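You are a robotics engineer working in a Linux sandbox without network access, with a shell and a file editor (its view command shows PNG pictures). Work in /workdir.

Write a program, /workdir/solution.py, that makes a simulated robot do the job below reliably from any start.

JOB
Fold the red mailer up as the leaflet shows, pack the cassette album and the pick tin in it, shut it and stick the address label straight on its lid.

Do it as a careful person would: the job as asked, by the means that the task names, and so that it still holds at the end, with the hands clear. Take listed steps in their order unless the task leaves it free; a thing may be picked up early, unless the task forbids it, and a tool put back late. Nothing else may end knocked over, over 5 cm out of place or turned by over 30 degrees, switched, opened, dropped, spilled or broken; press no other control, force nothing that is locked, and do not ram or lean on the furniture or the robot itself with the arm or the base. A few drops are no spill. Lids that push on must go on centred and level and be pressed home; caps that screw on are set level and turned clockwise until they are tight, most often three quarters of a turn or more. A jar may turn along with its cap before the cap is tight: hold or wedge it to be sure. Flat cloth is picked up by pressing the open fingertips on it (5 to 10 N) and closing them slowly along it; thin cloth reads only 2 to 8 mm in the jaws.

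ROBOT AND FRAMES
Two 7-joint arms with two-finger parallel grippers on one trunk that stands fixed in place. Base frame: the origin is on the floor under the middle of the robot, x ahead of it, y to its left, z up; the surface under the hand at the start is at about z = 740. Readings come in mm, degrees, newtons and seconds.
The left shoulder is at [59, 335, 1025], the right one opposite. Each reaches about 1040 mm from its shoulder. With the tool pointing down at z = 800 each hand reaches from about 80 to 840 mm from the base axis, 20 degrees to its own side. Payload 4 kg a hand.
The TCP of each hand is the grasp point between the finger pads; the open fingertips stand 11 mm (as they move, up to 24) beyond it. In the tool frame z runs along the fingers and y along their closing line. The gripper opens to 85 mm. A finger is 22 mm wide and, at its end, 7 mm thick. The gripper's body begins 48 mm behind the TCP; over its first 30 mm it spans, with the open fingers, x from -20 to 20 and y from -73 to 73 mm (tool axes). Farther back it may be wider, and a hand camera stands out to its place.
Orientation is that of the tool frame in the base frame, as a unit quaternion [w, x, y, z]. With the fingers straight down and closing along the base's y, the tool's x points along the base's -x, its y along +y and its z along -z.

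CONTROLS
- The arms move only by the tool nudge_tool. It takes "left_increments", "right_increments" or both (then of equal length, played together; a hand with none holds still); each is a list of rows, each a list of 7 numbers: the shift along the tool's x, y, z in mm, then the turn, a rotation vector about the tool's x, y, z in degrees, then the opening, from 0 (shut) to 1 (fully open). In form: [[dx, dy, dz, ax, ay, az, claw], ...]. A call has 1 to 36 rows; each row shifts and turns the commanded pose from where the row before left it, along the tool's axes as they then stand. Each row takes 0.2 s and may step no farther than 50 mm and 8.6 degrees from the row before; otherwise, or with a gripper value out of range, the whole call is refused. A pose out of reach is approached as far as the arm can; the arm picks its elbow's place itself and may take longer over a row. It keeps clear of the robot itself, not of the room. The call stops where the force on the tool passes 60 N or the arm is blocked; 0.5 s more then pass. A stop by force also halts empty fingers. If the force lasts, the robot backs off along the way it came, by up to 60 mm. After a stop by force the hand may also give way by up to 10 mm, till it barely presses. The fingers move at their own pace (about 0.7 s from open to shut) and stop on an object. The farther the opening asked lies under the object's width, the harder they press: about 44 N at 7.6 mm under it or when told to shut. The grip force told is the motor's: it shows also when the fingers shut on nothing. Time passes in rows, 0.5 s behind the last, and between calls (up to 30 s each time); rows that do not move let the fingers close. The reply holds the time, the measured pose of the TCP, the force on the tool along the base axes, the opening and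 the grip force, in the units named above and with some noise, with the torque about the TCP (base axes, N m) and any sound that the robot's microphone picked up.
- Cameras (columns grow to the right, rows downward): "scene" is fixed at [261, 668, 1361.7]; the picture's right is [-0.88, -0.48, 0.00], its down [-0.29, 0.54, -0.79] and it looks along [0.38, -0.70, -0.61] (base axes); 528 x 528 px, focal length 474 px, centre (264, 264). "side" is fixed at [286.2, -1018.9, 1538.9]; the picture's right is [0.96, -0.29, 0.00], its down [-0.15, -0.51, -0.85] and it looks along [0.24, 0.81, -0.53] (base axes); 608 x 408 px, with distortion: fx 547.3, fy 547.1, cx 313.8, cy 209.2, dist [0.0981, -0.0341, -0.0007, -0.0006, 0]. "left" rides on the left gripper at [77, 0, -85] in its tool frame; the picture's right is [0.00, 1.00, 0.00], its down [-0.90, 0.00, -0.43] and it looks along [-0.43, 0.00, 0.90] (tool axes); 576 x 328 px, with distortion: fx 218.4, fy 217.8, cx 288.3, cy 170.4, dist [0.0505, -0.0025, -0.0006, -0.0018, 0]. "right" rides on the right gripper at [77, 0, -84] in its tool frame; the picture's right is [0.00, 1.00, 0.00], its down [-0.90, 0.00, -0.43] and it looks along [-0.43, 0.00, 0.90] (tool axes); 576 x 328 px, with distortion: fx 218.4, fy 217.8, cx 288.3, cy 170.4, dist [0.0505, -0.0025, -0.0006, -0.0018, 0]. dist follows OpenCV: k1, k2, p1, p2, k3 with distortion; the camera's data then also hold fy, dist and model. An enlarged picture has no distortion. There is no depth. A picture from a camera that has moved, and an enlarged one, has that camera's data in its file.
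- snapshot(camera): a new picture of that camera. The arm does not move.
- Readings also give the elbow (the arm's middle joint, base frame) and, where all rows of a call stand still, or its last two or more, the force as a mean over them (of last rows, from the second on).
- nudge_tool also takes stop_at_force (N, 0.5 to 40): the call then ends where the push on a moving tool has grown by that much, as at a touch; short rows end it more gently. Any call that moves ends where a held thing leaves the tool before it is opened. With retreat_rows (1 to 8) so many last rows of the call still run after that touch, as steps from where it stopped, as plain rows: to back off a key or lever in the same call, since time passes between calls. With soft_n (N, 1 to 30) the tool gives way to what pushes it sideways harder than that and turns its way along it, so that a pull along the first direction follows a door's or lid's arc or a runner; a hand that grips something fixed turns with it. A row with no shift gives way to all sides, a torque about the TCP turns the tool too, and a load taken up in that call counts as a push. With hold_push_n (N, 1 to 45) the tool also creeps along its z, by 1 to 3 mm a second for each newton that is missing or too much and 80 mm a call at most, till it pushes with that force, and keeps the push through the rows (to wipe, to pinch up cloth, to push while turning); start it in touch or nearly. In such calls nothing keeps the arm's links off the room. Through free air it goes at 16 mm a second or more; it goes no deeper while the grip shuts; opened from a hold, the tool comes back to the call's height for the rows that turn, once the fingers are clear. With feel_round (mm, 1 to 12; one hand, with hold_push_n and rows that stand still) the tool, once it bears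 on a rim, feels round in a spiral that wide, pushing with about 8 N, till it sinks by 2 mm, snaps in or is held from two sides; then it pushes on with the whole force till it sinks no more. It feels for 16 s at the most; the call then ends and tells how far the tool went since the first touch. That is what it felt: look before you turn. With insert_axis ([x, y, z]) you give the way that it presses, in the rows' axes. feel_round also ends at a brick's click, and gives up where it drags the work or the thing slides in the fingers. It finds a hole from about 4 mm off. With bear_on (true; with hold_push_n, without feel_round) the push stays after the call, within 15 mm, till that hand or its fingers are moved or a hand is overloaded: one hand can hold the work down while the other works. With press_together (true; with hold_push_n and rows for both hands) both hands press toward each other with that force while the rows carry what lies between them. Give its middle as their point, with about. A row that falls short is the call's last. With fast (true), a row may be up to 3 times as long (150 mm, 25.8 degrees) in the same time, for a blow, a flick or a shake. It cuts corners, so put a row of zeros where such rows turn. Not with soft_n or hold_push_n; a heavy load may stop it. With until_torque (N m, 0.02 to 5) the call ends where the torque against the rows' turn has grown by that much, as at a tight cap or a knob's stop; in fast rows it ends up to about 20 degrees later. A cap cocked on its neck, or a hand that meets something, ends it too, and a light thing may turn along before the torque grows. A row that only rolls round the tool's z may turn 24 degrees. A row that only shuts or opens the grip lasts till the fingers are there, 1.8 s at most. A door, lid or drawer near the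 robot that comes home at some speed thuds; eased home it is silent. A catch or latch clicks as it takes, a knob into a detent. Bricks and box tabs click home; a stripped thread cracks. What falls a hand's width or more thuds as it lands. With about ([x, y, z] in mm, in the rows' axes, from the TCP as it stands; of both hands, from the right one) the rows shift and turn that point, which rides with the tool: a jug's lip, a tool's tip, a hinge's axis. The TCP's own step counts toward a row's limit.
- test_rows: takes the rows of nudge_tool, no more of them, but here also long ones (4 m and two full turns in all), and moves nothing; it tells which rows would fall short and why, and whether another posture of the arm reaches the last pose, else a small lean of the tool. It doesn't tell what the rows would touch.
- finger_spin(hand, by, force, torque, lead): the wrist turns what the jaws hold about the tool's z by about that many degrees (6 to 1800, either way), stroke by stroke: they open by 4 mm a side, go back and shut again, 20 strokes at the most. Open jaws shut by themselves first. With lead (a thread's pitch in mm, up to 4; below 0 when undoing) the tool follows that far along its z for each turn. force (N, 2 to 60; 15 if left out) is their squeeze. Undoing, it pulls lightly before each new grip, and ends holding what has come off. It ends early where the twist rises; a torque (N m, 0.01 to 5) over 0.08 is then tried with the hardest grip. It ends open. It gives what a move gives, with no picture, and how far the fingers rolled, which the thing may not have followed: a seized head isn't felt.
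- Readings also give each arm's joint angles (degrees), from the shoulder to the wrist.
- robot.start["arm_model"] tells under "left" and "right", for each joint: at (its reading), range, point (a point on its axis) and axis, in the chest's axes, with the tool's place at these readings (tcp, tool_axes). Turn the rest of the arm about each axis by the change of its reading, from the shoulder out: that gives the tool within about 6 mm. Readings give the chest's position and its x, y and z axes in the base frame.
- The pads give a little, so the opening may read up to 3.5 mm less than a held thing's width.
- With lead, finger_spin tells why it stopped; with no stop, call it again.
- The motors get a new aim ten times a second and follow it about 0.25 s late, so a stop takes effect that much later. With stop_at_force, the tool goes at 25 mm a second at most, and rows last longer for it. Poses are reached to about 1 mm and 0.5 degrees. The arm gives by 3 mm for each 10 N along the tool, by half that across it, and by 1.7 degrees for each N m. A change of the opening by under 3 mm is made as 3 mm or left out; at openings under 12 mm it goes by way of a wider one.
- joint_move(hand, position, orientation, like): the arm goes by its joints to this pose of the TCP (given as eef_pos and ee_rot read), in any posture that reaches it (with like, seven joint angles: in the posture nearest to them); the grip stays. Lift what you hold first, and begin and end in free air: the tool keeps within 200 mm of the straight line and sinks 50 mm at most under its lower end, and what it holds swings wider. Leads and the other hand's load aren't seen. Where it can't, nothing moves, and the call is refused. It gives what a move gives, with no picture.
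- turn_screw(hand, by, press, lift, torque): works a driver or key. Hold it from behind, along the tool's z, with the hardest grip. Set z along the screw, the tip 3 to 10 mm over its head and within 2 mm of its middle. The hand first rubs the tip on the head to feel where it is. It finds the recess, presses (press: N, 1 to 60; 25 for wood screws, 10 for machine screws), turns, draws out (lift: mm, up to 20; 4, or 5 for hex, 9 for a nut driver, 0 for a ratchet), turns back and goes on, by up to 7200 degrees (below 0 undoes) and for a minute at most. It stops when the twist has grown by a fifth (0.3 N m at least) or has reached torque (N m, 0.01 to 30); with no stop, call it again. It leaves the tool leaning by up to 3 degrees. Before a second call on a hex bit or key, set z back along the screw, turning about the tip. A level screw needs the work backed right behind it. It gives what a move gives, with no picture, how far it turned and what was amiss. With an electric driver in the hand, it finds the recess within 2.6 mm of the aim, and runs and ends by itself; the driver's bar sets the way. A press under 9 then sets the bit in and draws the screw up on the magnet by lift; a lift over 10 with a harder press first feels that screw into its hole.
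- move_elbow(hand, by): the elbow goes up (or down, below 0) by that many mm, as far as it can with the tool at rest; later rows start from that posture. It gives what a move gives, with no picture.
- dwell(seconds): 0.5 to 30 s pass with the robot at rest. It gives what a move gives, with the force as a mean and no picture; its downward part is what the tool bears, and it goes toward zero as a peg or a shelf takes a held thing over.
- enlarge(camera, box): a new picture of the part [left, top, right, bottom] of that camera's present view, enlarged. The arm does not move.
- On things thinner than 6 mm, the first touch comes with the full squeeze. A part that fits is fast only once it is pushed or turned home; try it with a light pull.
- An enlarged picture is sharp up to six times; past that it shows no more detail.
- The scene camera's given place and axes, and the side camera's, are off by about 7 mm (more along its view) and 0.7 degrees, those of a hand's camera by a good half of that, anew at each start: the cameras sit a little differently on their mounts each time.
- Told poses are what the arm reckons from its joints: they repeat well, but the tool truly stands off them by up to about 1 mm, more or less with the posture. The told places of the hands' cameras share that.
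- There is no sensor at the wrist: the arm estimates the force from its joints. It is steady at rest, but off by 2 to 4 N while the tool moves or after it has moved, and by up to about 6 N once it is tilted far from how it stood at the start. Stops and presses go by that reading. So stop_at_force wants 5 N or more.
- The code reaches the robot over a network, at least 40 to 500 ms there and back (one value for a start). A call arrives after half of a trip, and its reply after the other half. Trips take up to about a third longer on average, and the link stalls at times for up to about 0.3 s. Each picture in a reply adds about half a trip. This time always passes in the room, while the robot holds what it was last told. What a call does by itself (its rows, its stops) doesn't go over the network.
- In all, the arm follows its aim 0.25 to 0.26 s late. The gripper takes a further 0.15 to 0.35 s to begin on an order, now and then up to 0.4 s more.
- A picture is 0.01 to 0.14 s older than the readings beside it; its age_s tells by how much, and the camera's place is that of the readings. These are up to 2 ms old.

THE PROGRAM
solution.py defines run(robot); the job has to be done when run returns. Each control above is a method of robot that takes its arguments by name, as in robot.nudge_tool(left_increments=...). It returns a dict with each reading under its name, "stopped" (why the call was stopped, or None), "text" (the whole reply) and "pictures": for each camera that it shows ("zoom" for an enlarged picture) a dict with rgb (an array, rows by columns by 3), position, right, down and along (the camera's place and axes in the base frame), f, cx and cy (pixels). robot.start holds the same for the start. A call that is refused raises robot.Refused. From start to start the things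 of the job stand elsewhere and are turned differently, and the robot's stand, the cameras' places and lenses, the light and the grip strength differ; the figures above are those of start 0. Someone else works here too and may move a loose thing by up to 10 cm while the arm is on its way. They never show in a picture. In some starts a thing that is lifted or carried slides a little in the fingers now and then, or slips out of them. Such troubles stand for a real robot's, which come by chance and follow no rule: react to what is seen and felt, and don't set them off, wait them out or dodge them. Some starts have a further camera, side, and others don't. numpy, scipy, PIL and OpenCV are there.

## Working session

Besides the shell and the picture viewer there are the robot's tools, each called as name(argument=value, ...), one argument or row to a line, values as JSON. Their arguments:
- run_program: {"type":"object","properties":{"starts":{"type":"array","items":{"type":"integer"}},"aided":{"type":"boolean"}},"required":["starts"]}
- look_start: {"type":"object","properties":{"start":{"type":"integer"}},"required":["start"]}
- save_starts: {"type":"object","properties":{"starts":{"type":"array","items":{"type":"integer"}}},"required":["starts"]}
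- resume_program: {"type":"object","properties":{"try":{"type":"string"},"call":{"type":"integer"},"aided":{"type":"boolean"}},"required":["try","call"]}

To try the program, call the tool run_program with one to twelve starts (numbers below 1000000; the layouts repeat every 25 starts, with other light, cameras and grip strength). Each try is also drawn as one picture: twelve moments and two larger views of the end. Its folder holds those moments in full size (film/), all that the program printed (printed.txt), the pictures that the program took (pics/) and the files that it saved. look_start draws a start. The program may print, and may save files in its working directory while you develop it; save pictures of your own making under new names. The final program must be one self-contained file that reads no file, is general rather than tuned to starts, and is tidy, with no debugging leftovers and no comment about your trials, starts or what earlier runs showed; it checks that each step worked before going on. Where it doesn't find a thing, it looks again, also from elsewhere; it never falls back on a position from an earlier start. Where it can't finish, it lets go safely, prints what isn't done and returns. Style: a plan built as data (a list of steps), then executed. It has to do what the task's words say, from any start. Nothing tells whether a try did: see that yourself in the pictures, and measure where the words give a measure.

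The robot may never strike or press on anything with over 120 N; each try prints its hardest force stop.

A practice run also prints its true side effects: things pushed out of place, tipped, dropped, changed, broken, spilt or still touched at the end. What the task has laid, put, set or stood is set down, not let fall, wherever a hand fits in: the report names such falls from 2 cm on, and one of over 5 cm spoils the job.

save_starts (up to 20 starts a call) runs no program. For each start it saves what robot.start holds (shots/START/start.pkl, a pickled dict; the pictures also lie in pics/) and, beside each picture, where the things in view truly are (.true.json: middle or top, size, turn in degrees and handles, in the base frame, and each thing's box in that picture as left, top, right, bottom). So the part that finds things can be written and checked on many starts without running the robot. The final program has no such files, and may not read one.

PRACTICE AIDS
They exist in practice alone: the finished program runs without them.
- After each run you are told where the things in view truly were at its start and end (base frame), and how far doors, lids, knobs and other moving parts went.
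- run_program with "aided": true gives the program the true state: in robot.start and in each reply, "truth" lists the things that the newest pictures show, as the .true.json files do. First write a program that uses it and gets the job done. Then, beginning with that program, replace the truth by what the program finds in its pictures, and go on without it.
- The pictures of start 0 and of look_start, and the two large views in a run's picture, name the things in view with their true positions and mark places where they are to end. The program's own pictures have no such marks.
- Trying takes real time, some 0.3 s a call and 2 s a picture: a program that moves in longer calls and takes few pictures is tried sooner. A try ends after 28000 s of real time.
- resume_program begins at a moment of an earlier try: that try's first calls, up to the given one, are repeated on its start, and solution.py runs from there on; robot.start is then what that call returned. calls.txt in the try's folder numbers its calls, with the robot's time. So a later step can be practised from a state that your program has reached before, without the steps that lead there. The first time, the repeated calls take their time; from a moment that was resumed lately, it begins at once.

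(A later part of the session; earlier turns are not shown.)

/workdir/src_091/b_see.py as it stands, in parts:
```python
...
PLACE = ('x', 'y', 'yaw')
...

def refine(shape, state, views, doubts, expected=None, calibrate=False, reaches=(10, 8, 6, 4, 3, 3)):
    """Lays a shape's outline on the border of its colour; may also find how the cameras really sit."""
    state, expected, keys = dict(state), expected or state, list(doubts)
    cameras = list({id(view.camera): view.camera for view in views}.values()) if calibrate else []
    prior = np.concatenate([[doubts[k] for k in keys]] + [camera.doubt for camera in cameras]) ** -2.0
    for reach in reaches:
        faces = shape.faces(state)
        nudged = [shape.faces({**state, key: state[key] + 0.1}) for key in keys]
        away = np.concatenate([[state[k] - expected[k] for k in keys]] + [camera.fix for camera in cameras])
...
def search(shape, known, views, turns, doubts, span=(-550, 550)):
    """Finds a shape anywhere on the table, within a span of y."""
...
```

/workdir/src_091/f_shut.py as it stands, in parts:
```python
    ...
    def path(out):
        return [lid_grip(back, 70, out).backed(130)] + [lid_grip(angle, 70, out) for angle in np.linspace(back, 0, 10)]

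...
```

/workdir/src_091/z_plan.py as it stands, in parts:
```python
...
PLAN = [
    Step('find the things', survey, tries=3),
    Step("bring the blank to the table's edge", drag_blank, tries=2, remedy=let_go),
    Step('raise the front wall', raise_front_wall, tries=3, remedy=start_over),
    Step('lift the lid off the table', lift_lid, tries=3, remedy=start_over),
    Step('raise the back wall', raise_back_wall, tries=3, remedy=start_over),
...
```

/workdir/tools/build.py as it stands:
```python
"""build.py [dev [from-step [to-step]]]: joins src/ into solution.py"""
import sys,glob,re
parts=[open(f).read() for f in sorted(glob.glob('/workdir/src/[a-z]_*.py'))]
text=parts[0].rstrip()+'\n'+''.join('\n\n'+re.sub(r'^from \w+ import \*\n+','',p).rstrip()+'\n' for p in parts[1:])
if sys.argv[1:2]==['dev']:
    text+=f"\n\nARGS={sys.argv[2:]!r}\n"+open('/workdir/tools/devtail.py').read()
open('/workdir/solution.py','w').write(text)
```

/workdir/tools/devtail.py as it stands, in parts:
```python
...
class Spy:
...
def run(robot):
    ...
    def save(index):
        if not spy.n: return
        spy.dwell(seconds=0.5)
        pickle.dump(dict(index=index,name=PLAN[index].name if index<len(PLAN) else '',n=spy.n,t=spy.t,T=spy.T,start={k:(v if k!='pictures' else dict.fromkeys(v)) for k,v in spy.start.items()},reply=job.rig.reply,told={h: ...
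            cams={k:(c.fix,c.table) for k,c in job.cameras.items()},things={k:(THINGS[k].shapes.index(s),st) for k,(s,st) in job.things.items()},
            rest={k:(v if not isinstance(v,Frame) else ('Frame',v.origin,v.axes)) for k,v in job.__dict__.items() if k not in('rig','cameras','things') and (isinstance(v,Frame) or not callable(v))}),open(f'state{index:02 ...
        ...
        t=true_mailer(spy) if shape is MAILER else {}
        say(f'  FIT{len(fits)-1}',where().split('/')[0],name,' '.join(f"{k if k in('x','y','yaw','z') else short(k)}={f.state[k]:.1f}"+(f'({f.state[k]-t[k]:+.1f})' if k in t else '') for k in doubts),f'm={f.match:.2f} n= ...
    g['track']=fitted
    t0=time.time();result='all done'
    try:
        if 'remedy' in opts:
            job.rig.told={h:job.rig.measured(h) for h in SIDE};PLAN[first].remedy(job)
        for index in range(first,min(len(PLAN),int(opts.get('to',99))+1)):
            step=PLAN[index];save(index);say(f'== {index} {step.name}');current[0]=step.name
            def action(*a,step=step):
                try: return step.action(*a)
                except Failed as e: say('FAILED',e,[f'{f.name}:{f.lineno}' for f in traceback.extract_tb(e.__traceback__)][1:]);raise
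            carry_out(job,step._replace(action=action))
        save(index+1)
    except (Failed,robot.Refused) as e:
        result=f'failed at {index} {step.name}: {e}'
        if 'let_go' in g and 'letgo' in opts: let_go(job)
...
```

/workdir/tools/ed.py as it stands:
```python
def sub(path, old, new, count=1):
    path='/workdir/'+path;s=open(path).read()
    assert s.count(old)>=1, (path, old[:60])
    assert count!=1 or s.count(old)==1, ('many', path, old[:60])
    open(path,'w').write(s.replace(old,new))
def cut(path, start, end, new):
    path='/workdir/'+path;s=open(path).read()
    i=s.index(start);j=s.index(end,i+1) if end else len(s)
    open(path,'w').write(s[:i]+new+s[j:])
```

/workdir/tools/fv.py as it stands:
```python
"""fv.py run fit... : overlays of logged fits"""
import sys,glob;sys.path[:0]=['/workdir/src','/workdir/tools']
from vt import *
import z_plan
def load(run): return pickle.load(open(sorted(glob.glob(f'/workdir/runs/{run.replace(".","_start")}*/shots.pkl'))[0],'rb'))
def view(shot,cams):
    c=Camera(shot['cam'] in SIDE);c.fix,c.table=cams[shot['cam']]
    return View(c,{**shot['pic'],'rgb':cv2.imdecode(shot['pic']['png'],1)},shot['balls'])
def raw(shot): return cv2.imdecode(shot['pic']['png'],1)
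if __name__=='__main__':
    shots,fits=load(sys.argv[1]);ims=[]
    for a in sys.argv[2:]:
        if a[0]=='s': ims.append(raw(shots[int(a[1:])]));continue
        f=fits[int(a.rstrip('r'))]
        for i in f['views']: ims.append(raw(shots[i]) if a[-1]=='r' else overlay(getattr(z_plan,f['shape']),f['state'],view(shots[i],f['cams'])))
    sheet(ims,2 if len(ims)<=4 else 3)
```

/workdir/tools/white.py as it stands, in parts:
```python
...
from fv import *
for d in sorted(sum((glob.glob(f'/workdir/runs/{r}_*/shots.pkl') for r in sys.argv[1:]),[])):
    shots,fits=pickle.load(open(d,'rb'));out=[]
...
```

View /workdir/view/sheet.png

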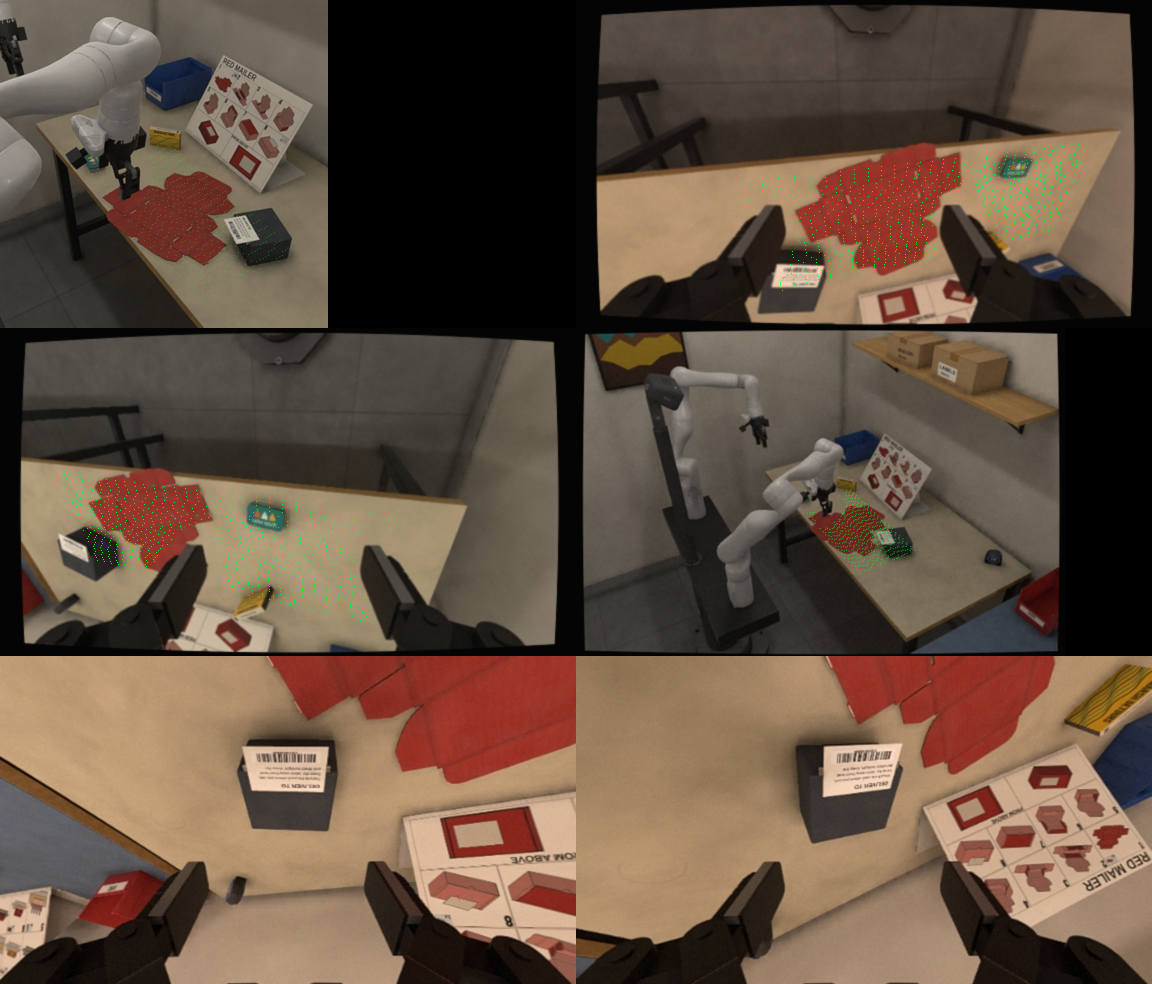

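```bash
cd /workdir && python3 - <<'EOF'
import sys
sys.path.insert(0,'tools')
from ed import *
sub('tools/devtail.py','''            step=PLAN[index];save(index)''','''            if 'only' in opts and str(index) not in opts['only'].split(','): continue
            step=PLAN[index];save(index)''')
EOF
python3 tools/build.py dev only=0,23; ls shots/0 shots/0/pics; cat shots/0/pics/*right*.true.json | head -c 900
```

```text
shots/0:
pics
start.pkl

shots/0/pics:
000_left.json
000_left.png
000_left.true.json
000_right.json
000_right.png
000_right.true.json
000_scene.json
000_scene.png
000_scene.true.json
000_side.json
000_side.png
000_side.true.json
{"time_s": 0.0, "things": [{"name": "red mailer", "centre": [629.0, 0.0, 741.0], "size": [176.0, 108.0, 3.0], "yaw": -79.0, "tilt": 0, "foot_top_z": [740.0, 743.0], "box": [323, 150, 436, 224]}, {"name": "cassette album", "centre": [771.0, 270.0, 774.0], "size": [109.0, 17.0, 69.0], "yaw": -113.0, "tilt": 0, "foot_top_z": [740.0, 809.0], "box": [480, 242, 579, 299]}, {"name": "red mailer inside", "top": [633.0, 0.0, 743.0], "size": [132.0, 81.0], "yaw": -79.0}, {"name": "pick tin", "centre": [542.0, 293.0, 750.0], "size": [83.0, 53.0, 20.0], "yaw": -105.0, "tilt": 0, "foot_top_z": [740.0, 760.0], "box": [555, 116, 606, 163]}, {"name": "address label", "centre": [583.0, -301.0, 816.0], "size": [90.0, 60.0, 0.0], "yaw": -116.0, "tilt": 0, "foot_top_z": [815.0, 816.0], "box": [134, 155, 217, 216]}, {"name": "red mailer right front ear", "centre": [573.0, -122.0, 741.0], "handles": [[580.0, 
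```

resume_program(
  try="092_start102",
  call=0,
  aided=true,
)

```text
refused: call: 1 to 40 in that try
```

save_starts(
  starts=[200,201,202,203,204,205,206,207,208,209,210,211,212,213,214,215,216,217,218,219],
)

```text
shots/200: start.pkl, pics/000_scene.true.json, pics/000_right.true.json, pics/000_left.true.json, pics/000_side.true.json
shots/201: start.pkl, pics/000_scene.true.json, pics/000_right.true.json, pics/000_left.true.json, pics/000_side.true.json
shots/202: start.pkl, pics/000_scene.true.json, pics/000_right.true.json, pics/000_left.true.json, pics/000_side.true.json
shots/203: start.pkl, pics/000_scene.true.json, pics/000_right.true.json, pics/000_left.true.json, pics/000_side.true.json
shots/204: start.pkl, pics/000_scene.true.json, pics/000_right.true.json, pics/000_left.true.json, pics/000_side.true.json
shots/205: start.pkl, pics/000_scene.true.json, pics/000_right.true.json, pics/000_left.true.json, pics/000_side.true.json
shots/206: start.pkl, pics/000_scene.true.json, pics/000_right.true.json, pics/000_left.true.json, pics/000_side.true.json
shots/207: start.pkl, pics/000_scene.true.json, pics/000_right.true.json, pics/000_left.true.json, pics/000_side.true.json
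shots/208: start.pkl, pics/000_scene.true.json, pics/000_right.true.json, pics/000_left.true.json, pics/000_side.true.json
shots/209: start.pkl, pics/000_scene.true.json, pics/000_right.true.json, pics/000_left.true.json, pics/000_side.true.json
shots/210: start.pkl, pics/000_scene.true.json, pics/000_right.true.json, pics/000_left.true.json, pics/000_side.true.json
shots/211: start.pkl, pics/000_scene.true.json, pics/000_right.true.json, pics/000_left.true.json, pics/000_side.true.json
shots/212: start.pkl, pics/000_scene.true.json, pics/000_right.true.json, pics/000_left.true.json, pics/000_side.true.json
shots/213: start.pkl, pics/000_scene.true.json, pics/000_right.true.json, pics/000_left.true.json, pics/000_side.true.json
shots/214: start.pkl, pics/000_scene.true.json, pics/000_right.true.json, pics/000_left.true.json, pics/000_side.true.json
shots/215: start.pkl, pics/000_scene.true.json, pics/000_right.true.json, pics/000_left.true.json, pics/000_side.true.json
shots/216: start.pkl, pics/000_scene.true.json, pics/000_right.true.json, pics/000_left.true.json, pics/000_side.true.json
shots/217: start.pkl, pics/000_scene.true.json, pics/000_right.true.json, pics/000_left.true.json, pics/000_side.true.json
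shots/218: start.pkl, pics/000_scene.true.json, pics/000_right.true.json, pics/000_left.true.json, pics/000_side.true.json
shots/219: start.pkl, pics/000_scene.true.json, pics/000_right.true.json, pics/000_left.true.json, pics/000_side.true.json
```

run_program(
  starts=[102],
  aided=true,
)

```text
start 102: the program ran to its end; ended at 143 s after 53 calls; force stops 0; side effects: order label is still touched; picture: runs/094_start102/film.png
truly, at the start (base frame, mm): red mailer middle [594.0, 13.0, 741.0], turned -89.0 degrees; cassette album middle [828.0, 301.0, 774.0], turned -86.0 degrees; red mailer inside top [598.0, 13.0, 743.0], turned -89.0 degrees; pick tin middle [553.0, 328.0, 750.0], turned -86.0 degrees; address label middle [756.0, -212.0, 816.0], turned -101.0 degrees; red mailer right front ear middle [518.0, -98.0, 741.0], turned to -0.0 degrees (shut 90.0, open 0.0); red mailer right inner wall middle [598.0, -159.0, 741.0], turned to 0.0 degrees (shut 90.0, open 0.0); red mailer right wall top middle [597.0, -130.0, 741.0], turned to 0.0 degrees (shut 90.0, open 0.0); red mailer right outer wall middle [597.0, -101.0, 741.0], turned to -0.0 degrees (shut 90.0, open 0.0); red mailer right back ear middle [675.0, -94.0, 741.0], turned to 0.0 degrees (shut 90.0, open 0.0); red mailer front wall middle [515.0, 11.0, 741.0], turned to 0.0 degrees (shut 90.0, open 0.0); red mailer back wall middle [674.0, 14.0, 741.0], turned to -0.0 degrees (shut 90.0, open 0.0); red mailer left inner wall middle [590.0, 184.0, 741.0], turned to 0.0 degrees (shut 90.0, open 0.0); red mailer right lid wing middle [755.0, -79.0, 741.0], turned to 0.0 degrees (shut 90.0, open 0.0); red mailer left front ear middle [514.0, 119.0, 741.0], turned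 to -0.0 degrees (shut 90.0, open 0.0); red mailer left wall top middle [591.0, 155.0, 741.0], turned to 0.0 degrees (shut 90.0, open 0.0)
truly, at the end (base frame, mm): red mailer middle [594.0, 13.0, 741.0], turned -89.0 degrees; cassette album middle [828.0, 301.0, 774.0], turned -86.0 degrees; red mailer inside top [598.0, 13.0, 743.0], turned -89.0 degrees; pick tin middle [553.0, 328.0, 750.0], turned -86.0 degrees; address label middle [763.0, -174.0, 913.0], turned -100.0 degrees; label feeder middle [809.0, -222.0, 777.0], turned -101.0 degrees; red mailer right back ear middle [675.0, -94.0, 741.0], turned to 0.0 degrees (shut 90.0, open 0.0); red mailer right lid wing middle [755.0, -79.0, 741.0], turned to 0.0 degrees (shut 90.0, open 0.0); red mailer right inner wall middle [598.0, -159.0, 741.0], turned to 0.0 degrees (shut 90.0, open 0.0); red mailer right wall top middle [597.0, -130.0, 741.0], turned to 0.0 degrees (shut 90.0, open 0.0); red mailer right outer wall middle [597.0, -101.0, 741.0], turned to -0.0 degrees (shut 90.0, open 0.0); red mailer left inner wall middle [590.0, 184.0, 741.0], turned to 0.0 degrees (shut 90.0, open 0.0); red mailer left wall top middle [591.0, 155.0, 741.0], turned to 0.0 degrees (shut 90.0, open 0.0); red mailer lid middle [752.0, 16.0, 741.0], turned to -0.0 degrees (shut 90.0, open 0.0); red mailer back wall middle [674.0, 14.0, 741.0], turned to -0.0 degrees (shut 90.0, open 0.0); red mailer right front ear middle [518.0, -98.0, 741.0], turned to -0.0 degrees (shut 90.0, open 0.0)
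truly, parts that move: red mailer right front ear turns from 90 (shut) to 0 (open) degrees: -0 at the start, -0 to -0 on the way, -0 at the end; red mailer right inner wall turns from 90 (shut) to 0 (open) degrees: 0 at the start, 0 to 0 on the way, 0 at the end; red mailer right wall top turns from 90 (shut) to 0 (open) degrees: 0 at the start, 0 to 0 on the way, 0 at the end; red mailer right outer wall turns from 90 (shut) to 0 (open) degrees: -0 at the start, -0 to -0 on the way, -0 at the end; red mailer right back ear turns from 90 (shut) to 0 (open) degrees: 0 at the start, 0 to 0 on the way, 0 at the end; red mailer front wall turns from 90 (shut) to 0 (open) degrees: 0 at the start, 0 to 0 on the way, 0 at the end; red mailer back wall turns from 90 (shut) to 0 (open) degrees: -0 at the start, -0 to -0 on the way, -0 at the end; red mailer left inner wall turns from 90 (shut) to 0 (open) degrees: 0 at the start, 0 to 0 on the way, 0 at the end
all done 142s real 217s
```

save_starts(
  starts=[220,221,222,223,224,225,226,227,228,229,230,231,232,233,234,235,236,237,238,239],
)

```text
shots/220: start.pkl, pics/000_scene.true.json, pics/000_right.true.json, pics/000_left.true.json, pics/000_side.true.json
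shots/221: start.pkl, pics/000_scene.true.json, pics/000_right.true.json, pics/000_left.true.json, pics/000_side.true.json
shots/222: start.pkl, pics/000_scene.true.json, pics/000_right.true.json, pics/000_left.true.json, pics/000_side.true.json
shots/223: start.pkl, pics/000_scene.true.json, pics/000_right.true.json, pics/000_left.true.json, pics/000_side.true.json
shots/224: start.pkl, pics/000_scene.true.json, pics/000_right.true.json, pics/000_left.true.json, pics/000_side.true.json
shots/225: start.pkl, pics/000_scene.true.json, pics/000_right.true.json, pics/000_left.true.json, pics/000_side.true.json
shots/226: start.pkl, pics/000_scene.true.json, pics/000_right.true.json, pics/000_left.true.json, pics/000_side.true.json
shots/227: start.pkl, pics/000_scene.true.json, pics/000_right.true.json, pics/000_left.true.json, pics/000_side.true.json
shots/228: start.pkl, pics/000_scene.true.json, pics/000_right.true.json, pics/000_left.true.json, pics/000_side.true.json
shots/229: start.pkl, pics/000_scene.true.json, pics/000_right.true.json, pics/000_left.true.json, pics/000_side.true.json
shots/230: start.pkl, pics/000_scene.true.json, pics/000_right.true.json, pics/000_left.true.json, pics/000_side.true.json
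shots/231: start.pkl, pics/000_scene.true.json, pics/000_right.true.json, pics/000_left.true.json, pics/000_side.true.json
shots/232: start.pkl, pics/000_scene.true.json, pics/000_right.true.json, pics/000_left.true.json, pics/000_side.true.json
shots/233: start.pkl, pics/000_scene.true.json, pics/000_right.true.json, pics/000_left.true.json, pics/000_side.true.json
shots/234: start.pkl, pics/000_scene.true.json, pics/000_right.true.json, pics/000_left.true.json, pics/000_side.true.json
shots/235: start.pkl, pics/000_scene.true.json, pics/000_right.true.json, pics/000_left.true.json, pics/000_side.true.json
shots/236: start.pkl, pics/000_scene.true.json, pics/000_right.true.json, pics/000_left.true.json, pics/000_side.true.json
shots/237: start.pkl, pics/000_scene.true.json, pics/000_right.true.json, pics/000_left.true.json, pics/000_side.true.json
shots/238: start.pkl, pics/000_scene.true.json, pics/000_right.true.json, pics/000_left.true.json, pics/000_side.true.json
shots/239: start.pkl, pics/000_scene.true.json, pics/000_right.true.json, pics/000_left.true.json, pics/000_side.true.json
```

save_starts(
  starts=[240,241,242,243,244,245,246,247,248,249,250,251,252,253,254,255,256,257,258,259],
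)

```text
shots/240: start.pkl, pics/000_scene.true.json, pics/000_right.true.json, pics/000_left.true.json, pics/000_side.true.json
shots/241: start.pkl, pics/000_scene.true.json, pics/000_right.true.json, pics/000_left.true.json, pics/000_side.true.json
shots/242: start.pkl, pics/000_scene.true.json, pics/000_right.true.json, pics/000_left.true.json, pics/000_side.true.json
shots/243: start.pkl, pics/000_scene.true.json, pics/000_right.true.json, pics/000_left.true.json, pics/000_side.true.json
shots/244: start.pkl, pics/000_scene.true.json, pics/000_right.true.json, pics/000_left.true.json, pics/000_side.true.json
shots/245: start.pkl, pics/000_scene.true.json, pics/000_right.true.json, pics/000_left.true.json, pics/000_side.true.json
shots/246: start.pkl, pics/000_scene.true.json, pics/000_right.true.json, pics/000_left.true.json, pics/000_side.true.json
shots/247: start.pkl, pics/000_scene.true.json, pics/000_right.true.json, pics/000_left.true.json, pics/000_side.true.json
shots/248: start.pkl, pics/000_scene.true.json, pics/000_right.true.json, pics/000_left.true.json, pics/000_side.true.json
shots/249: start.pkl, pics/000_scene.true.json, pics/000_right.true.json, pics/000_left.true.json, pics/000_side.true.json
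shots/250: start.pkl, pics/000_scene.true.json, pics/000_right.true.json, pics/000_left.true.json, pics/000_side.true.json
shots/251: start.pkl, pics/000_scene.true.json, pics/000_right.true.json, pics/000_left.true.json, pics/000_side.true.json
shots/252: start.pkl, pics/000_scene.true.json, pics/000_right.true.json, pics/000_left.true.json, pics/000_side.true.json
shots/253: start.pkl, pics/000_scene.true.json, pics/000_right.true.json, pics/000_left.true.json, pics/000_side.true.json
shots/254: start.pkl, pics/000_scene.true.json, pics/000_right.true.json, pics/000_left.true.json, pics/000_side.true.json
shots/255: start.pkl, pics/000_scene.true.json, pics/000_right.true.json, pics/000_left.true.json, pics/000_side.true.json
shots/256: start.pkl, pics/000_scene.true.json, pics/000_right.true.json, pics/000_left.true.json, pics/000_side.true.json
shots/257: start.pkl, pics/000_scene.true.json, pics/000_right.true.json, pics/000_left.true.json, pics/000_side.true.json
shots/258: start.pkl, pics/000_scene.true.json, pics/000_right.true.json, pics/000_left.true.json, pics/000_side.true.json
shots/259: start.pkl, pics/000_scene.true.json, pics/000_right.true.json, pics/000_left.true.json, pics/000_side.true.json
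```

save_starts(
  starts=[260,261,262,263,264,265,266,267,268,269,270,271,272,273,274,275,276,277,278,105],
)

```text
shots/260: start.pkl, pics/000_scene.true.json, pics/000_right.true.json, pics/000_left.true.json, pics/000_side.true.json
shots/261: start.pkl, pics/000_scene.true.json, pics/000_right.true.json, pics/000_left.true.json, pics/000_side.true.json
shots/262: start.pkl, pics/000_scene.true.json, pics/000_right.true.json, pics/000_left.true.json, pics/000_side.true.json
shots/263: start.pkl, pics/000_scene.true.json, pics/000_right.true.json, pics/000_left.true.json, pics/000_side.true.json
shots/264: start.pkl, pics/000_scene.true.json, pics/000_right.true.json, pics/000_left.true.json, pics/000_side.true.json
shots/265: start.pkl, pics/000_scene.true.json, pics/000_right.true.json, pics/000_left.true.json, pics/000_side.true.json
shots/266: start.pkl, pics/000_scene.true.json, pics/000_right.true.json, pics/000_left.true.json, pics/000_side.true.json
shots/267: start.pkl, pics/000_scene.true.json, pics/000_right.true.json, pics/000_left.true.json, pics/000_side.true.json
shots/268: start.pkl, pics/000_scene.true.json, pics/000_right.true.json, pics/000_left.true.json, pics/000_side.true.json
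shots/269: start.pkl, pics/000_scene.true.json, pics/000_right.true.json, pics/000_left.true.json, pics/000_side.true.json
shots/270: start.pkl, pics/000_scene.true.json, pics/000_right.true.json, pics/000_left.true.json, pics/000_side.true.json
shots/271: start.pkl, pics/000_scene.true.json, pics/000_right.true.json, pics/000_left.true.json, pics/000_side.true.json
shots/272: start.pkl, pics/000_scene.true.json, pics/000_right.true.json, pics/000_left.true.json, pics/000_side.true.json
shots/273: start.pkl, pics/000_scene.true.json, pics/000_right.true.json, pics/000_left.true.json, pics/000_side.true.json
shots/274: start.pkl, pics/000_scene.true.json, pics/000_right.true.json, pics/000_left.true.json, pics/000_side.true.json
shots/275: start.pkl, pics/000_scene.true.json, pics/000_right.true.json, pics/000_left.true.json, pics/000_side.true.json
shots/276: start.pkl, pics/000_scene.true.json, pics/000_right.true.json, pics/000_left.true.json, pics/000_side.true.json
shots/277: start.pkl, pics/000_scene.true.json, pics/000_right.true.json, pics/000_left.true.json, pics/000_side.true.json
shots/278: start.pkl, pics/000_scene.true.json, pics/000_right.true.json, pics/000_left.true.json, pics/000_side.true.json
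shots/105: start.pkl, pics/000_scene.true.json, pics/000_right.true.json, pics/000_left.true.json, pics/000_side.true.json
```

```bash
cd /workdir && cut -c1-220 runs/094_start102/log.txt | tail -14; grep -h "peel_label.*LABEL_ON" runs/08[247]_*/log.txt | awk '{for(i=1;i<=NF;i++) if($i ~ /^m=/) print $4,$i,$(i+1)}' | sort | awk '{printf "%s %s %s; ", substr($1,12),$2,$3}'; python3 tools/fv.py 094.102 3 4 4r
```

```text
16 33s swing right [-61, 43, -99, 94, 34, 80, 143] 
27 68s swing left [-10, 6, 5, 106, 145, -58, 32] 
29 71s   FIT0 survey:1006 CASSETTE_STANDING x=828.7 y=303.0 yaw=4.9 m=0.98 n=173 cassette[828, 301, 774] y4 t0 0.0s
31 84s swing left [-61, 27, -92, 105, 50, 64, 129] 
35 89s   FIT1 survey:1006 TIN x=551.6 y=329.7 yaw=4.1 m=1.00 n=124 tin[553, 328, 750] y4 t0 0.0s
39 98s   FIT2 survey:1006 LABEL_ON_FEEDER x=756.9 y=-211.2 yaw=-10.5 z=1.5 m=0.99 n=148 label[756, -212, 816] y-11 t0 0.0s
40 100s == 23 peel the label off
44 105s   FIT3 peel_label:1739 LABEL_ON_FEEDER x=756.9 y=-211.3 yaw=-10.7 z=1.8 m=0.99 n=148 label[756, -212, 816] y-11 t0 0.0s
46 117s swing right [-72, 54, -64, 119, -60, 42, 48] 
48 119s   FIT4 peel_label:1745 LABEL_ON_FEEDER x=754.2 y=-216.5 yaw=-10.6 m=0.96 n=74 label[756, -212, 816] y-11 t0 0.0s
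49 128s peel_label:1747/feel:851 r[130,-256,76] F[-1,-2,-1] e0 g29.9 T(594,13,1)  label[756, -212, 816] y-11 t0  
50 131s peel_label:1748 r[130,-255,76] F[-1,-2,-1] e0 g0.5 T(594,13,1)  label[756, -212, 818] y-11 t0  
52 141s peel_label:1752 r[140,-212,191] F[1,0,-1] e1 g0.5 T(594,13,1)  label[764, -174, 914] y-10 t36  
53 142s END all done T(594,13,1)  cassette[828, 301, 774] y4 t0 tin[553, 328, 750] y4 t0 label[763, -174, 913] y-10 t37
1722 m=0.99 n=148; 1722 m=0.99 n=148; 1722 m=1.00 n=148; 1722 m=1.00 n=148; 1722 m=1.00 n=148; 1722 m=1.00 n=148; 1722 m=1.00 n=148; 1722 m=1.00 n=148; 1722 m=1.00 n=148; 1722 m=1.00 n=148; 1722 m=1.00 n=148; 1722 m=1.00 n=148; 1728 m=0.85 n=74; 1728 m=0.86 n=74; 1728 m=0.86 n=74; 1728 m=0.86 n=74; 1728 m=0.88 n=74; 1728 m=0.97 n=148; 1728 m=0.99 n=148; 1728 m=0.99 n=148; 1728 m=0.99 n=148; 1728 m=0.99 n=148; 1728 m=0.99 n=148; 1728 m=0.99 n=148; 1728 m=0.99 n=148; 1728 m=0.99 n=148; 1728 m=0.99 n=74; 1728 m=0.99 n=74; 1728 m=1.00 n=148; 1728 m=1.00 n=148; 1728 m=1.00 n=148; 1728 m=1.00 n=148; 1728 m=1.00 n=148; 1728 m=1.00 n=74; 1728 m=1.00 n=74; 1728 m=1.00 n=74; 1728 m=1.00 n=74; 1728 m=1.00 n=74; 1732 m=0.97 n=148; 1732 m=0.97 n=148; 1732 m=0.97 n=148; 1732 m=0.97 n=148; 1732 m=0.98 n=148; 1732 m=0.98 n=148; 1732 m=0.98 n=148; 1732 m=0.98 n=148; 1732 m=0.98 n=148; 1732 m=0.99 n=148; 1732 m=0.99 n=148; 1734 m=0.26 n=74; 1734 m=0.27 n=74; 1734 m=0.86 n=74; 1734 m=0.86 n=74; 1734 m=0.86 n=74; 1734 m=0.86 n=74; 1734 m=0.88 n=74; 1734 m=0.89 n=74; 1734 m=0.97 n=74; 1734 m=0.99 n=74; 1734 m=0.99 n=74; 1734 m=1.00 n=74; 1734 m=1.00 n=74; 1734 m=1.00 n=74; 1738 m=0.97 n=74; 1738 m=0.99 n=73; 1738 m=1.00 n=73; 1738 m=1.00 n=74; 1738 m=1.00 n=74; 1738 m=1.00 n=74; 1738 m=1.00 n=74; 1738 m=1.00 n=74; 1738 m=1.00 n=74; 1738 m=1.00 n=74; 1738 m=1.00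 n=74; 
```

View /workdir/view/sheet.png

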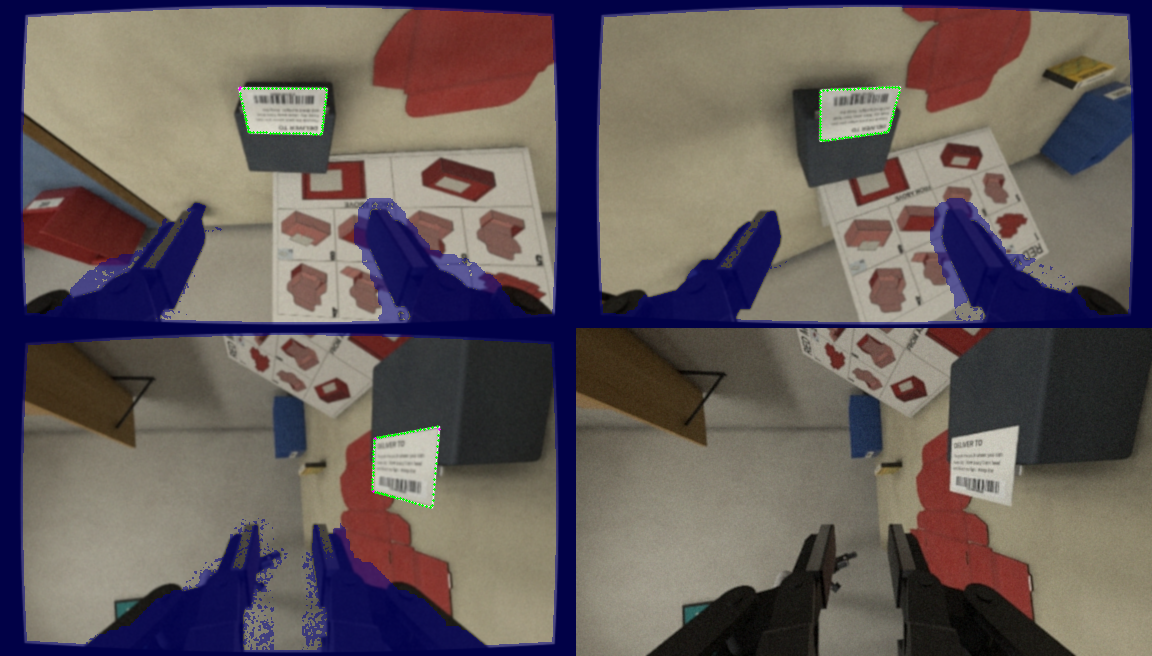

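View /workdir/runs/091_start102/film.png

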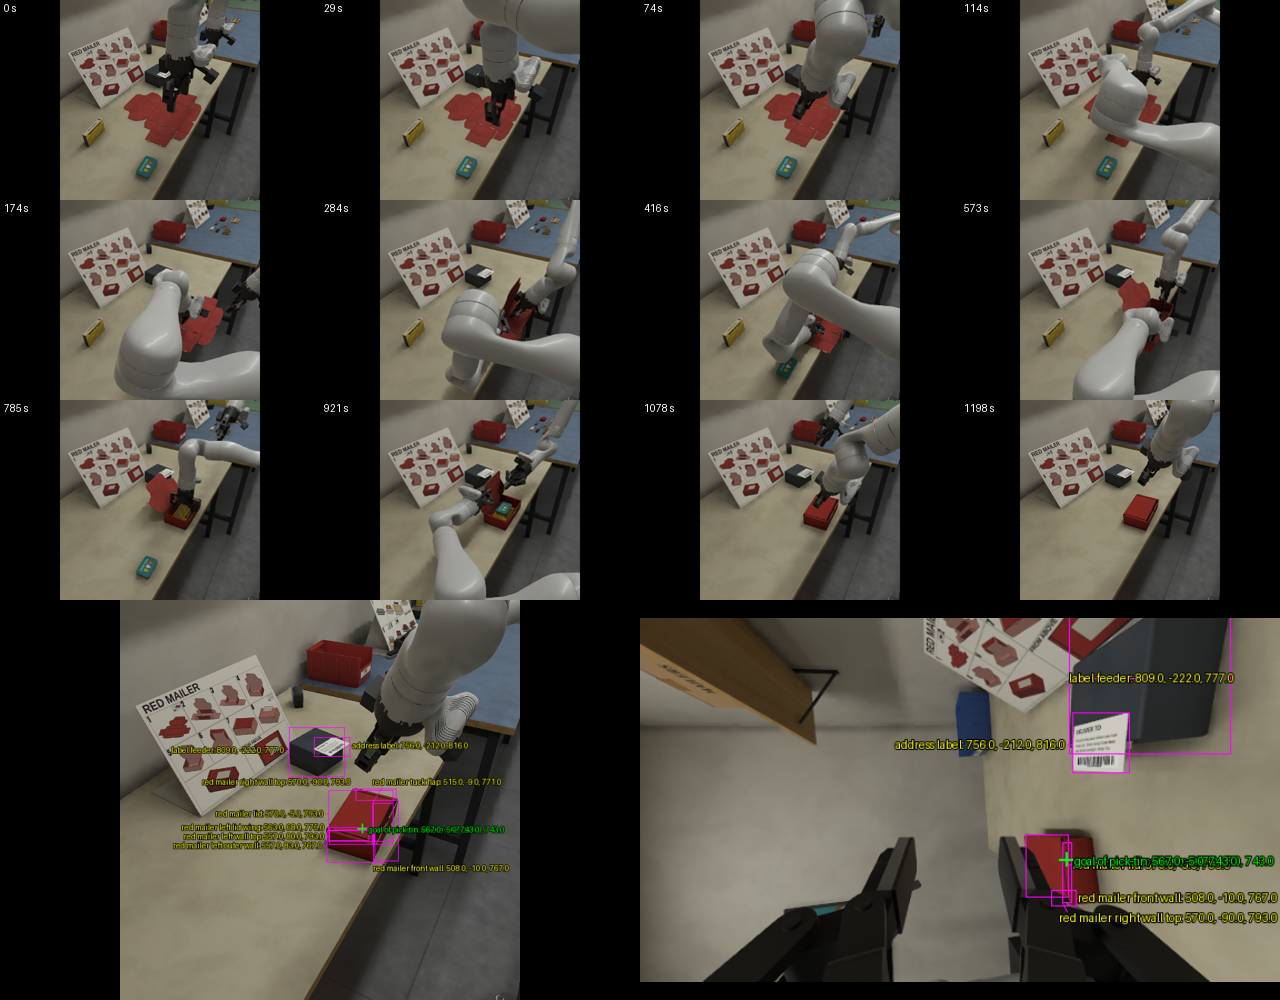

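```bash
cd /workdir && cat > tools/audit.py <<'EOF'
import sys,glob,collections;sys.path[:0]=['/workdir/src','/workdir/tools']
from fv import *
R=collections.defaultdict(list)
for d in sorted(sum((glob.glob(f'/workdir/runs/{r}_*/shots.pkl') for r in sys.argv[1:]),[])):
    shots,fits=pickle.load(open(d,'rb'));log=open(d.replace('shots.pkl','log.txt')).read()
    for k,f in enumerate(fits):
        m=re.search(rf'FIT{k} .* m=([\d.]+) n=(\d+)',log);still=f['doubts']=={'x':2,'y':2,'yaw':1}
        off=[abs(f['state'][q]-f['expected'][q]) for q in PLACE]
        R[(still,f['where'].split(':')[0],f['shape'])].append((d.split('/')[3].replace('_start','.')+f'#{k}',float(m[1]),int(m[2]),max(off[:2]),off[2]))
for key,v in sorted(R.items()):
    top=lambda i,s,n=3:' '.join(f'{r[i]:.2g}' if i!=2 else str(r[i]) for r in sorted(v,key=lambda r:s*r[i])[:n+2])+'('+sorted(v,key=lambda r:s*r[i])[0][0]+')'
    print('still' if key[0] else 'fit',*key[1:],len(v),'m',top(1,1),'n',top(2,1),*(('xy',top(3,-1),'yaw',top(4,-1)) if key[0] else ()))
EOF
python3 tools/audit.py 082 084 087 094
```

```text
fit aim_label LABEL 34 m 0.82 0.83 0.83 0.83 0.84(087.31#44) n 121 122 123 123 123(087.49#45)
fit aim_label MAILER 36 m 0.85 0.86 0.88 0.88 0.88(087.31#42) n 391 398 402 404 404(087.65#41)
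fit change_hands MAILER 35 m 0.91 0.91 0.92 0.92 0.92(082.0#16) n 527 528 532 533 535(082.23#16)
fit clamp_back_wall MAILER 35 m 0.76 0.89 0.9 0.9 0.9(087.65#11) n 495 501 504 505 506(087.31#13)
fit drag_blank MAILER 107 m 0.95 0.95 0.95 0.95 0.95(082.0#5) n 570 580 581 582 584(087.65#3)
fit fold_ears MAILER 70 m 0.79 0.92 0.92 0.92 0.93(087.65#12) n 507 511 513 514 517(087.31#14)
fit fold_side MAILER 70 m 0.87 0.89 0.9 0.9 0.9(082.16#19) n 425 425 430 434 437(082.12#15)
fit hold_lid MAILER 70 m 0.84 0.87 0.87 0.88 0.88(084.34#40) n 425 432 434 434 434(087.31#37)
fit lay_cassette CASSETTE_LYING 35 m 0.98 0.98 0.98 0.98 0.98(082.1#23) n 173 175 175 176 176(087.49#23)
fit lay_cassette CASSETTE_STANDING 35 m 0.87 0.95 0.95 0.96 0.97(087.67#21) n 171 172 172 172 172(087.28#21)
fit lean_lid_back MAILER 35 m 0.89 0.9 0.91 0.91 0.92(087.52#17) n 571 575 576 578 578(084.34#17)
fit lift_lid MAILER 35 m 0.85 0.89 0.89 0.91 0.91(087.65#9) n 476 489 490 491 493(087.71#11)
fit move_inward MAILER 35 m 0.85 0.87 0.88 0.89 0.9(084.34#20) n 499 499 503 504 506(082.6#20)
fit pack CASSETTE_LYING 41 m 0 0.98 0.98 0.98 0.98(084.47#30) n 174 174 175 175 175(082.11#30)
fit pack CASSETTE_PACKED 40 m 0 0 0 0 0(082.11#27) n 176 176 176 176 176(082.0#28)
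fit pack MAILER 80 m 0.84 0.85 0.85 0.86 0.87(087.52#34) n 531 532 534 534 534(087.65#21)
fit pack TIN 82 m 0 0 0 0 0(082.13#33) n 124 124 124 124 124(082.0#31)
fit peel_label LABEL_ON_FEEDER 38 m 0.97 0.97 0.97 0.97 0.97(084.46#40) n 148 148 148 148 148(082.0#40)
fit press_lid MAILER 35 m 0.82 0.83 0.85 0.85 0.87(084.47#45) n 373 377 379 380 383(082.3#39)
fit raise_back_wall MAILER 35 m 0.86 0.86 0.89 0.9 0.9(082.16#12) n 494 494 496 498 499(082.0#12)
fit raise_front_wall MAILER 36 m 0.91 0.96 0.96 0.97 0.97(084.40#9) n 675 677 680 681 682(082.0#9)
fit release_right_wing MAILER 35 m 0.82 0.83 0.84 0.86 0.86(084.34#43) n 434 437 439 440 441(082.3#38)
fit smooth_label LABEL 34 m 0.93 0.94 0.96 0.97 0.97(082.16#53) n 147 147 147 147 147(082.0#48)
fit smooth_label MAILER 72 m 0.79 0.8 0.82 0.84 0.85(082.3#47) n 375 375 376 377 377(082.16#52)
fit start_over MAILER 8 m 0.41 0.42 0.53 0.53 0.56(087.30#18) n 643 643 671 671 675(087.30#13)
fit survey CASSETTE_LYING 3 m 0.06 0.07 0.39(087.49#0) n 75 174 175(082.1#0)
fit survey CASSETTE_STANDING 37 m 0.94 0.94 0.95 0.95 0.96(082.0#0) n 172 172 172 172 172(082.0#0)
fit survey LABEL_ON_FEEDER 37 m 0.94 0.97 0.97 0.97 0.97(084.46#2) n 148 148 148 148 148(082.0#2)
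fit survey TIN 37 m 0.96 0.98 0.98 0.98 0.98(084.40#1) n 124 124 124 124 124(082.0#1)
still aim_label MAILER 34 m 0.63 0.7 0.71 0.71 0.71(087.31#43) n 313 315 329 335 337(087.67#44) xy 0.98 0.97 0.85 0.74 0.69(087.26#44) yaw 0.36 0.35 0.33 0.31 0.28(087.52#48)
still drag_blank MAILER 71 m 0.85 0.87 0.88 0.89 0.89(084.40#4) n 467 471 472 472 477(082.16#4) xy 1.6 1.3 1.2 1.2 1.1(084.34#4) yaw 0.29 0.24 0.2 0.2 0.14(084.34#6)
still hold_lid MAILER 35 m 0.69 0.74 0.75 0.77 0.79(082.23#36) n 170 171 173 177 177(082.16#41) xy 5 4.9 4.7 4.3 4.1(084.40#36) yaw 0.62 0.6 0.44 0.41 0.34(082.0#36)
still lift_lid MAILER 36 m 0.77 0.79 0.81 0.82 0.85(087.36#10) n 435 439 441 442 443(084.44#10) xy 1.8 1.7 1.5 1.5 1.5(082.23#10) yaw 0.59 0.38 0.32 0.32 0.3(084.40#10)
still make_room_for_label MAILER 3 m 0.79 0.95 0.97(087.71#42) n 139 141 147(087.71#42) xy 1.5 1.1 1.1(087.67#42) yaw 0.19 0.062 0.062(087.67#42)
still pack CASSETTE_LYING 40 m 0 0.1 0.61 0.74 0.74(082.11#26) n 88 88 88 88 88(082.0#26) xy 2.9 2.6 2.6 2.5 2.5(087.49#27) yaw 0.43 0.35 0.33 0.31 0.28(084.40#26)
still pack MAILER 150 m 0.77 0.78 0.8 0.8 0.82(084.44#33) n 313 316 320 321 321(084.47#33) xy 3.2 3.1 2.9 2.8 2.8(082.3#33) yaw 1 1 1 0.99 0.97(087.67#27)
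still pack TIN 40 m 0 0 0.08 0.98 0.98(082.13#32) n 62 62 62 62 62(082.0#32) xy 4.8 4.4 4.2 3.9 3.4(087.52#37) yaw 0.35 0.25 0.15 0.13 0.11(087.60#32)
still peel_label LABEL_ON_FEEDER 38 m 0.26 0.27 0.85 0.86 0.86(084.44#43) n 73 73 74 74 74(087.65#39) xy 5.2 4.1 3.8 3.2 3.2(094.102#4) yaw 0.47 0.43 0.4 0.39 0.36(087.65#39)
still raise_front_wall MAILER 36 m 0.82 0.83 0.88 0.9 0.91(084.33#8) n 435 446 446 450 451(087.36#8) xy 1.7 1.4 1.3 1.3 1.3(087.28#8) yaw 0.26 0.14 0.13 0.11 0.1(084.34#8)
still smooth_label MAILER 37 m 0.34 0.39 0.47 0.5 0.51(087.31#48) n 372 373 373 375 379(082.3#48) xy 6.6 4.7 4.2 4.1 4(087.31#46) yaw 1.9 1.2 1.1 1.1 1(087.31#48)
```

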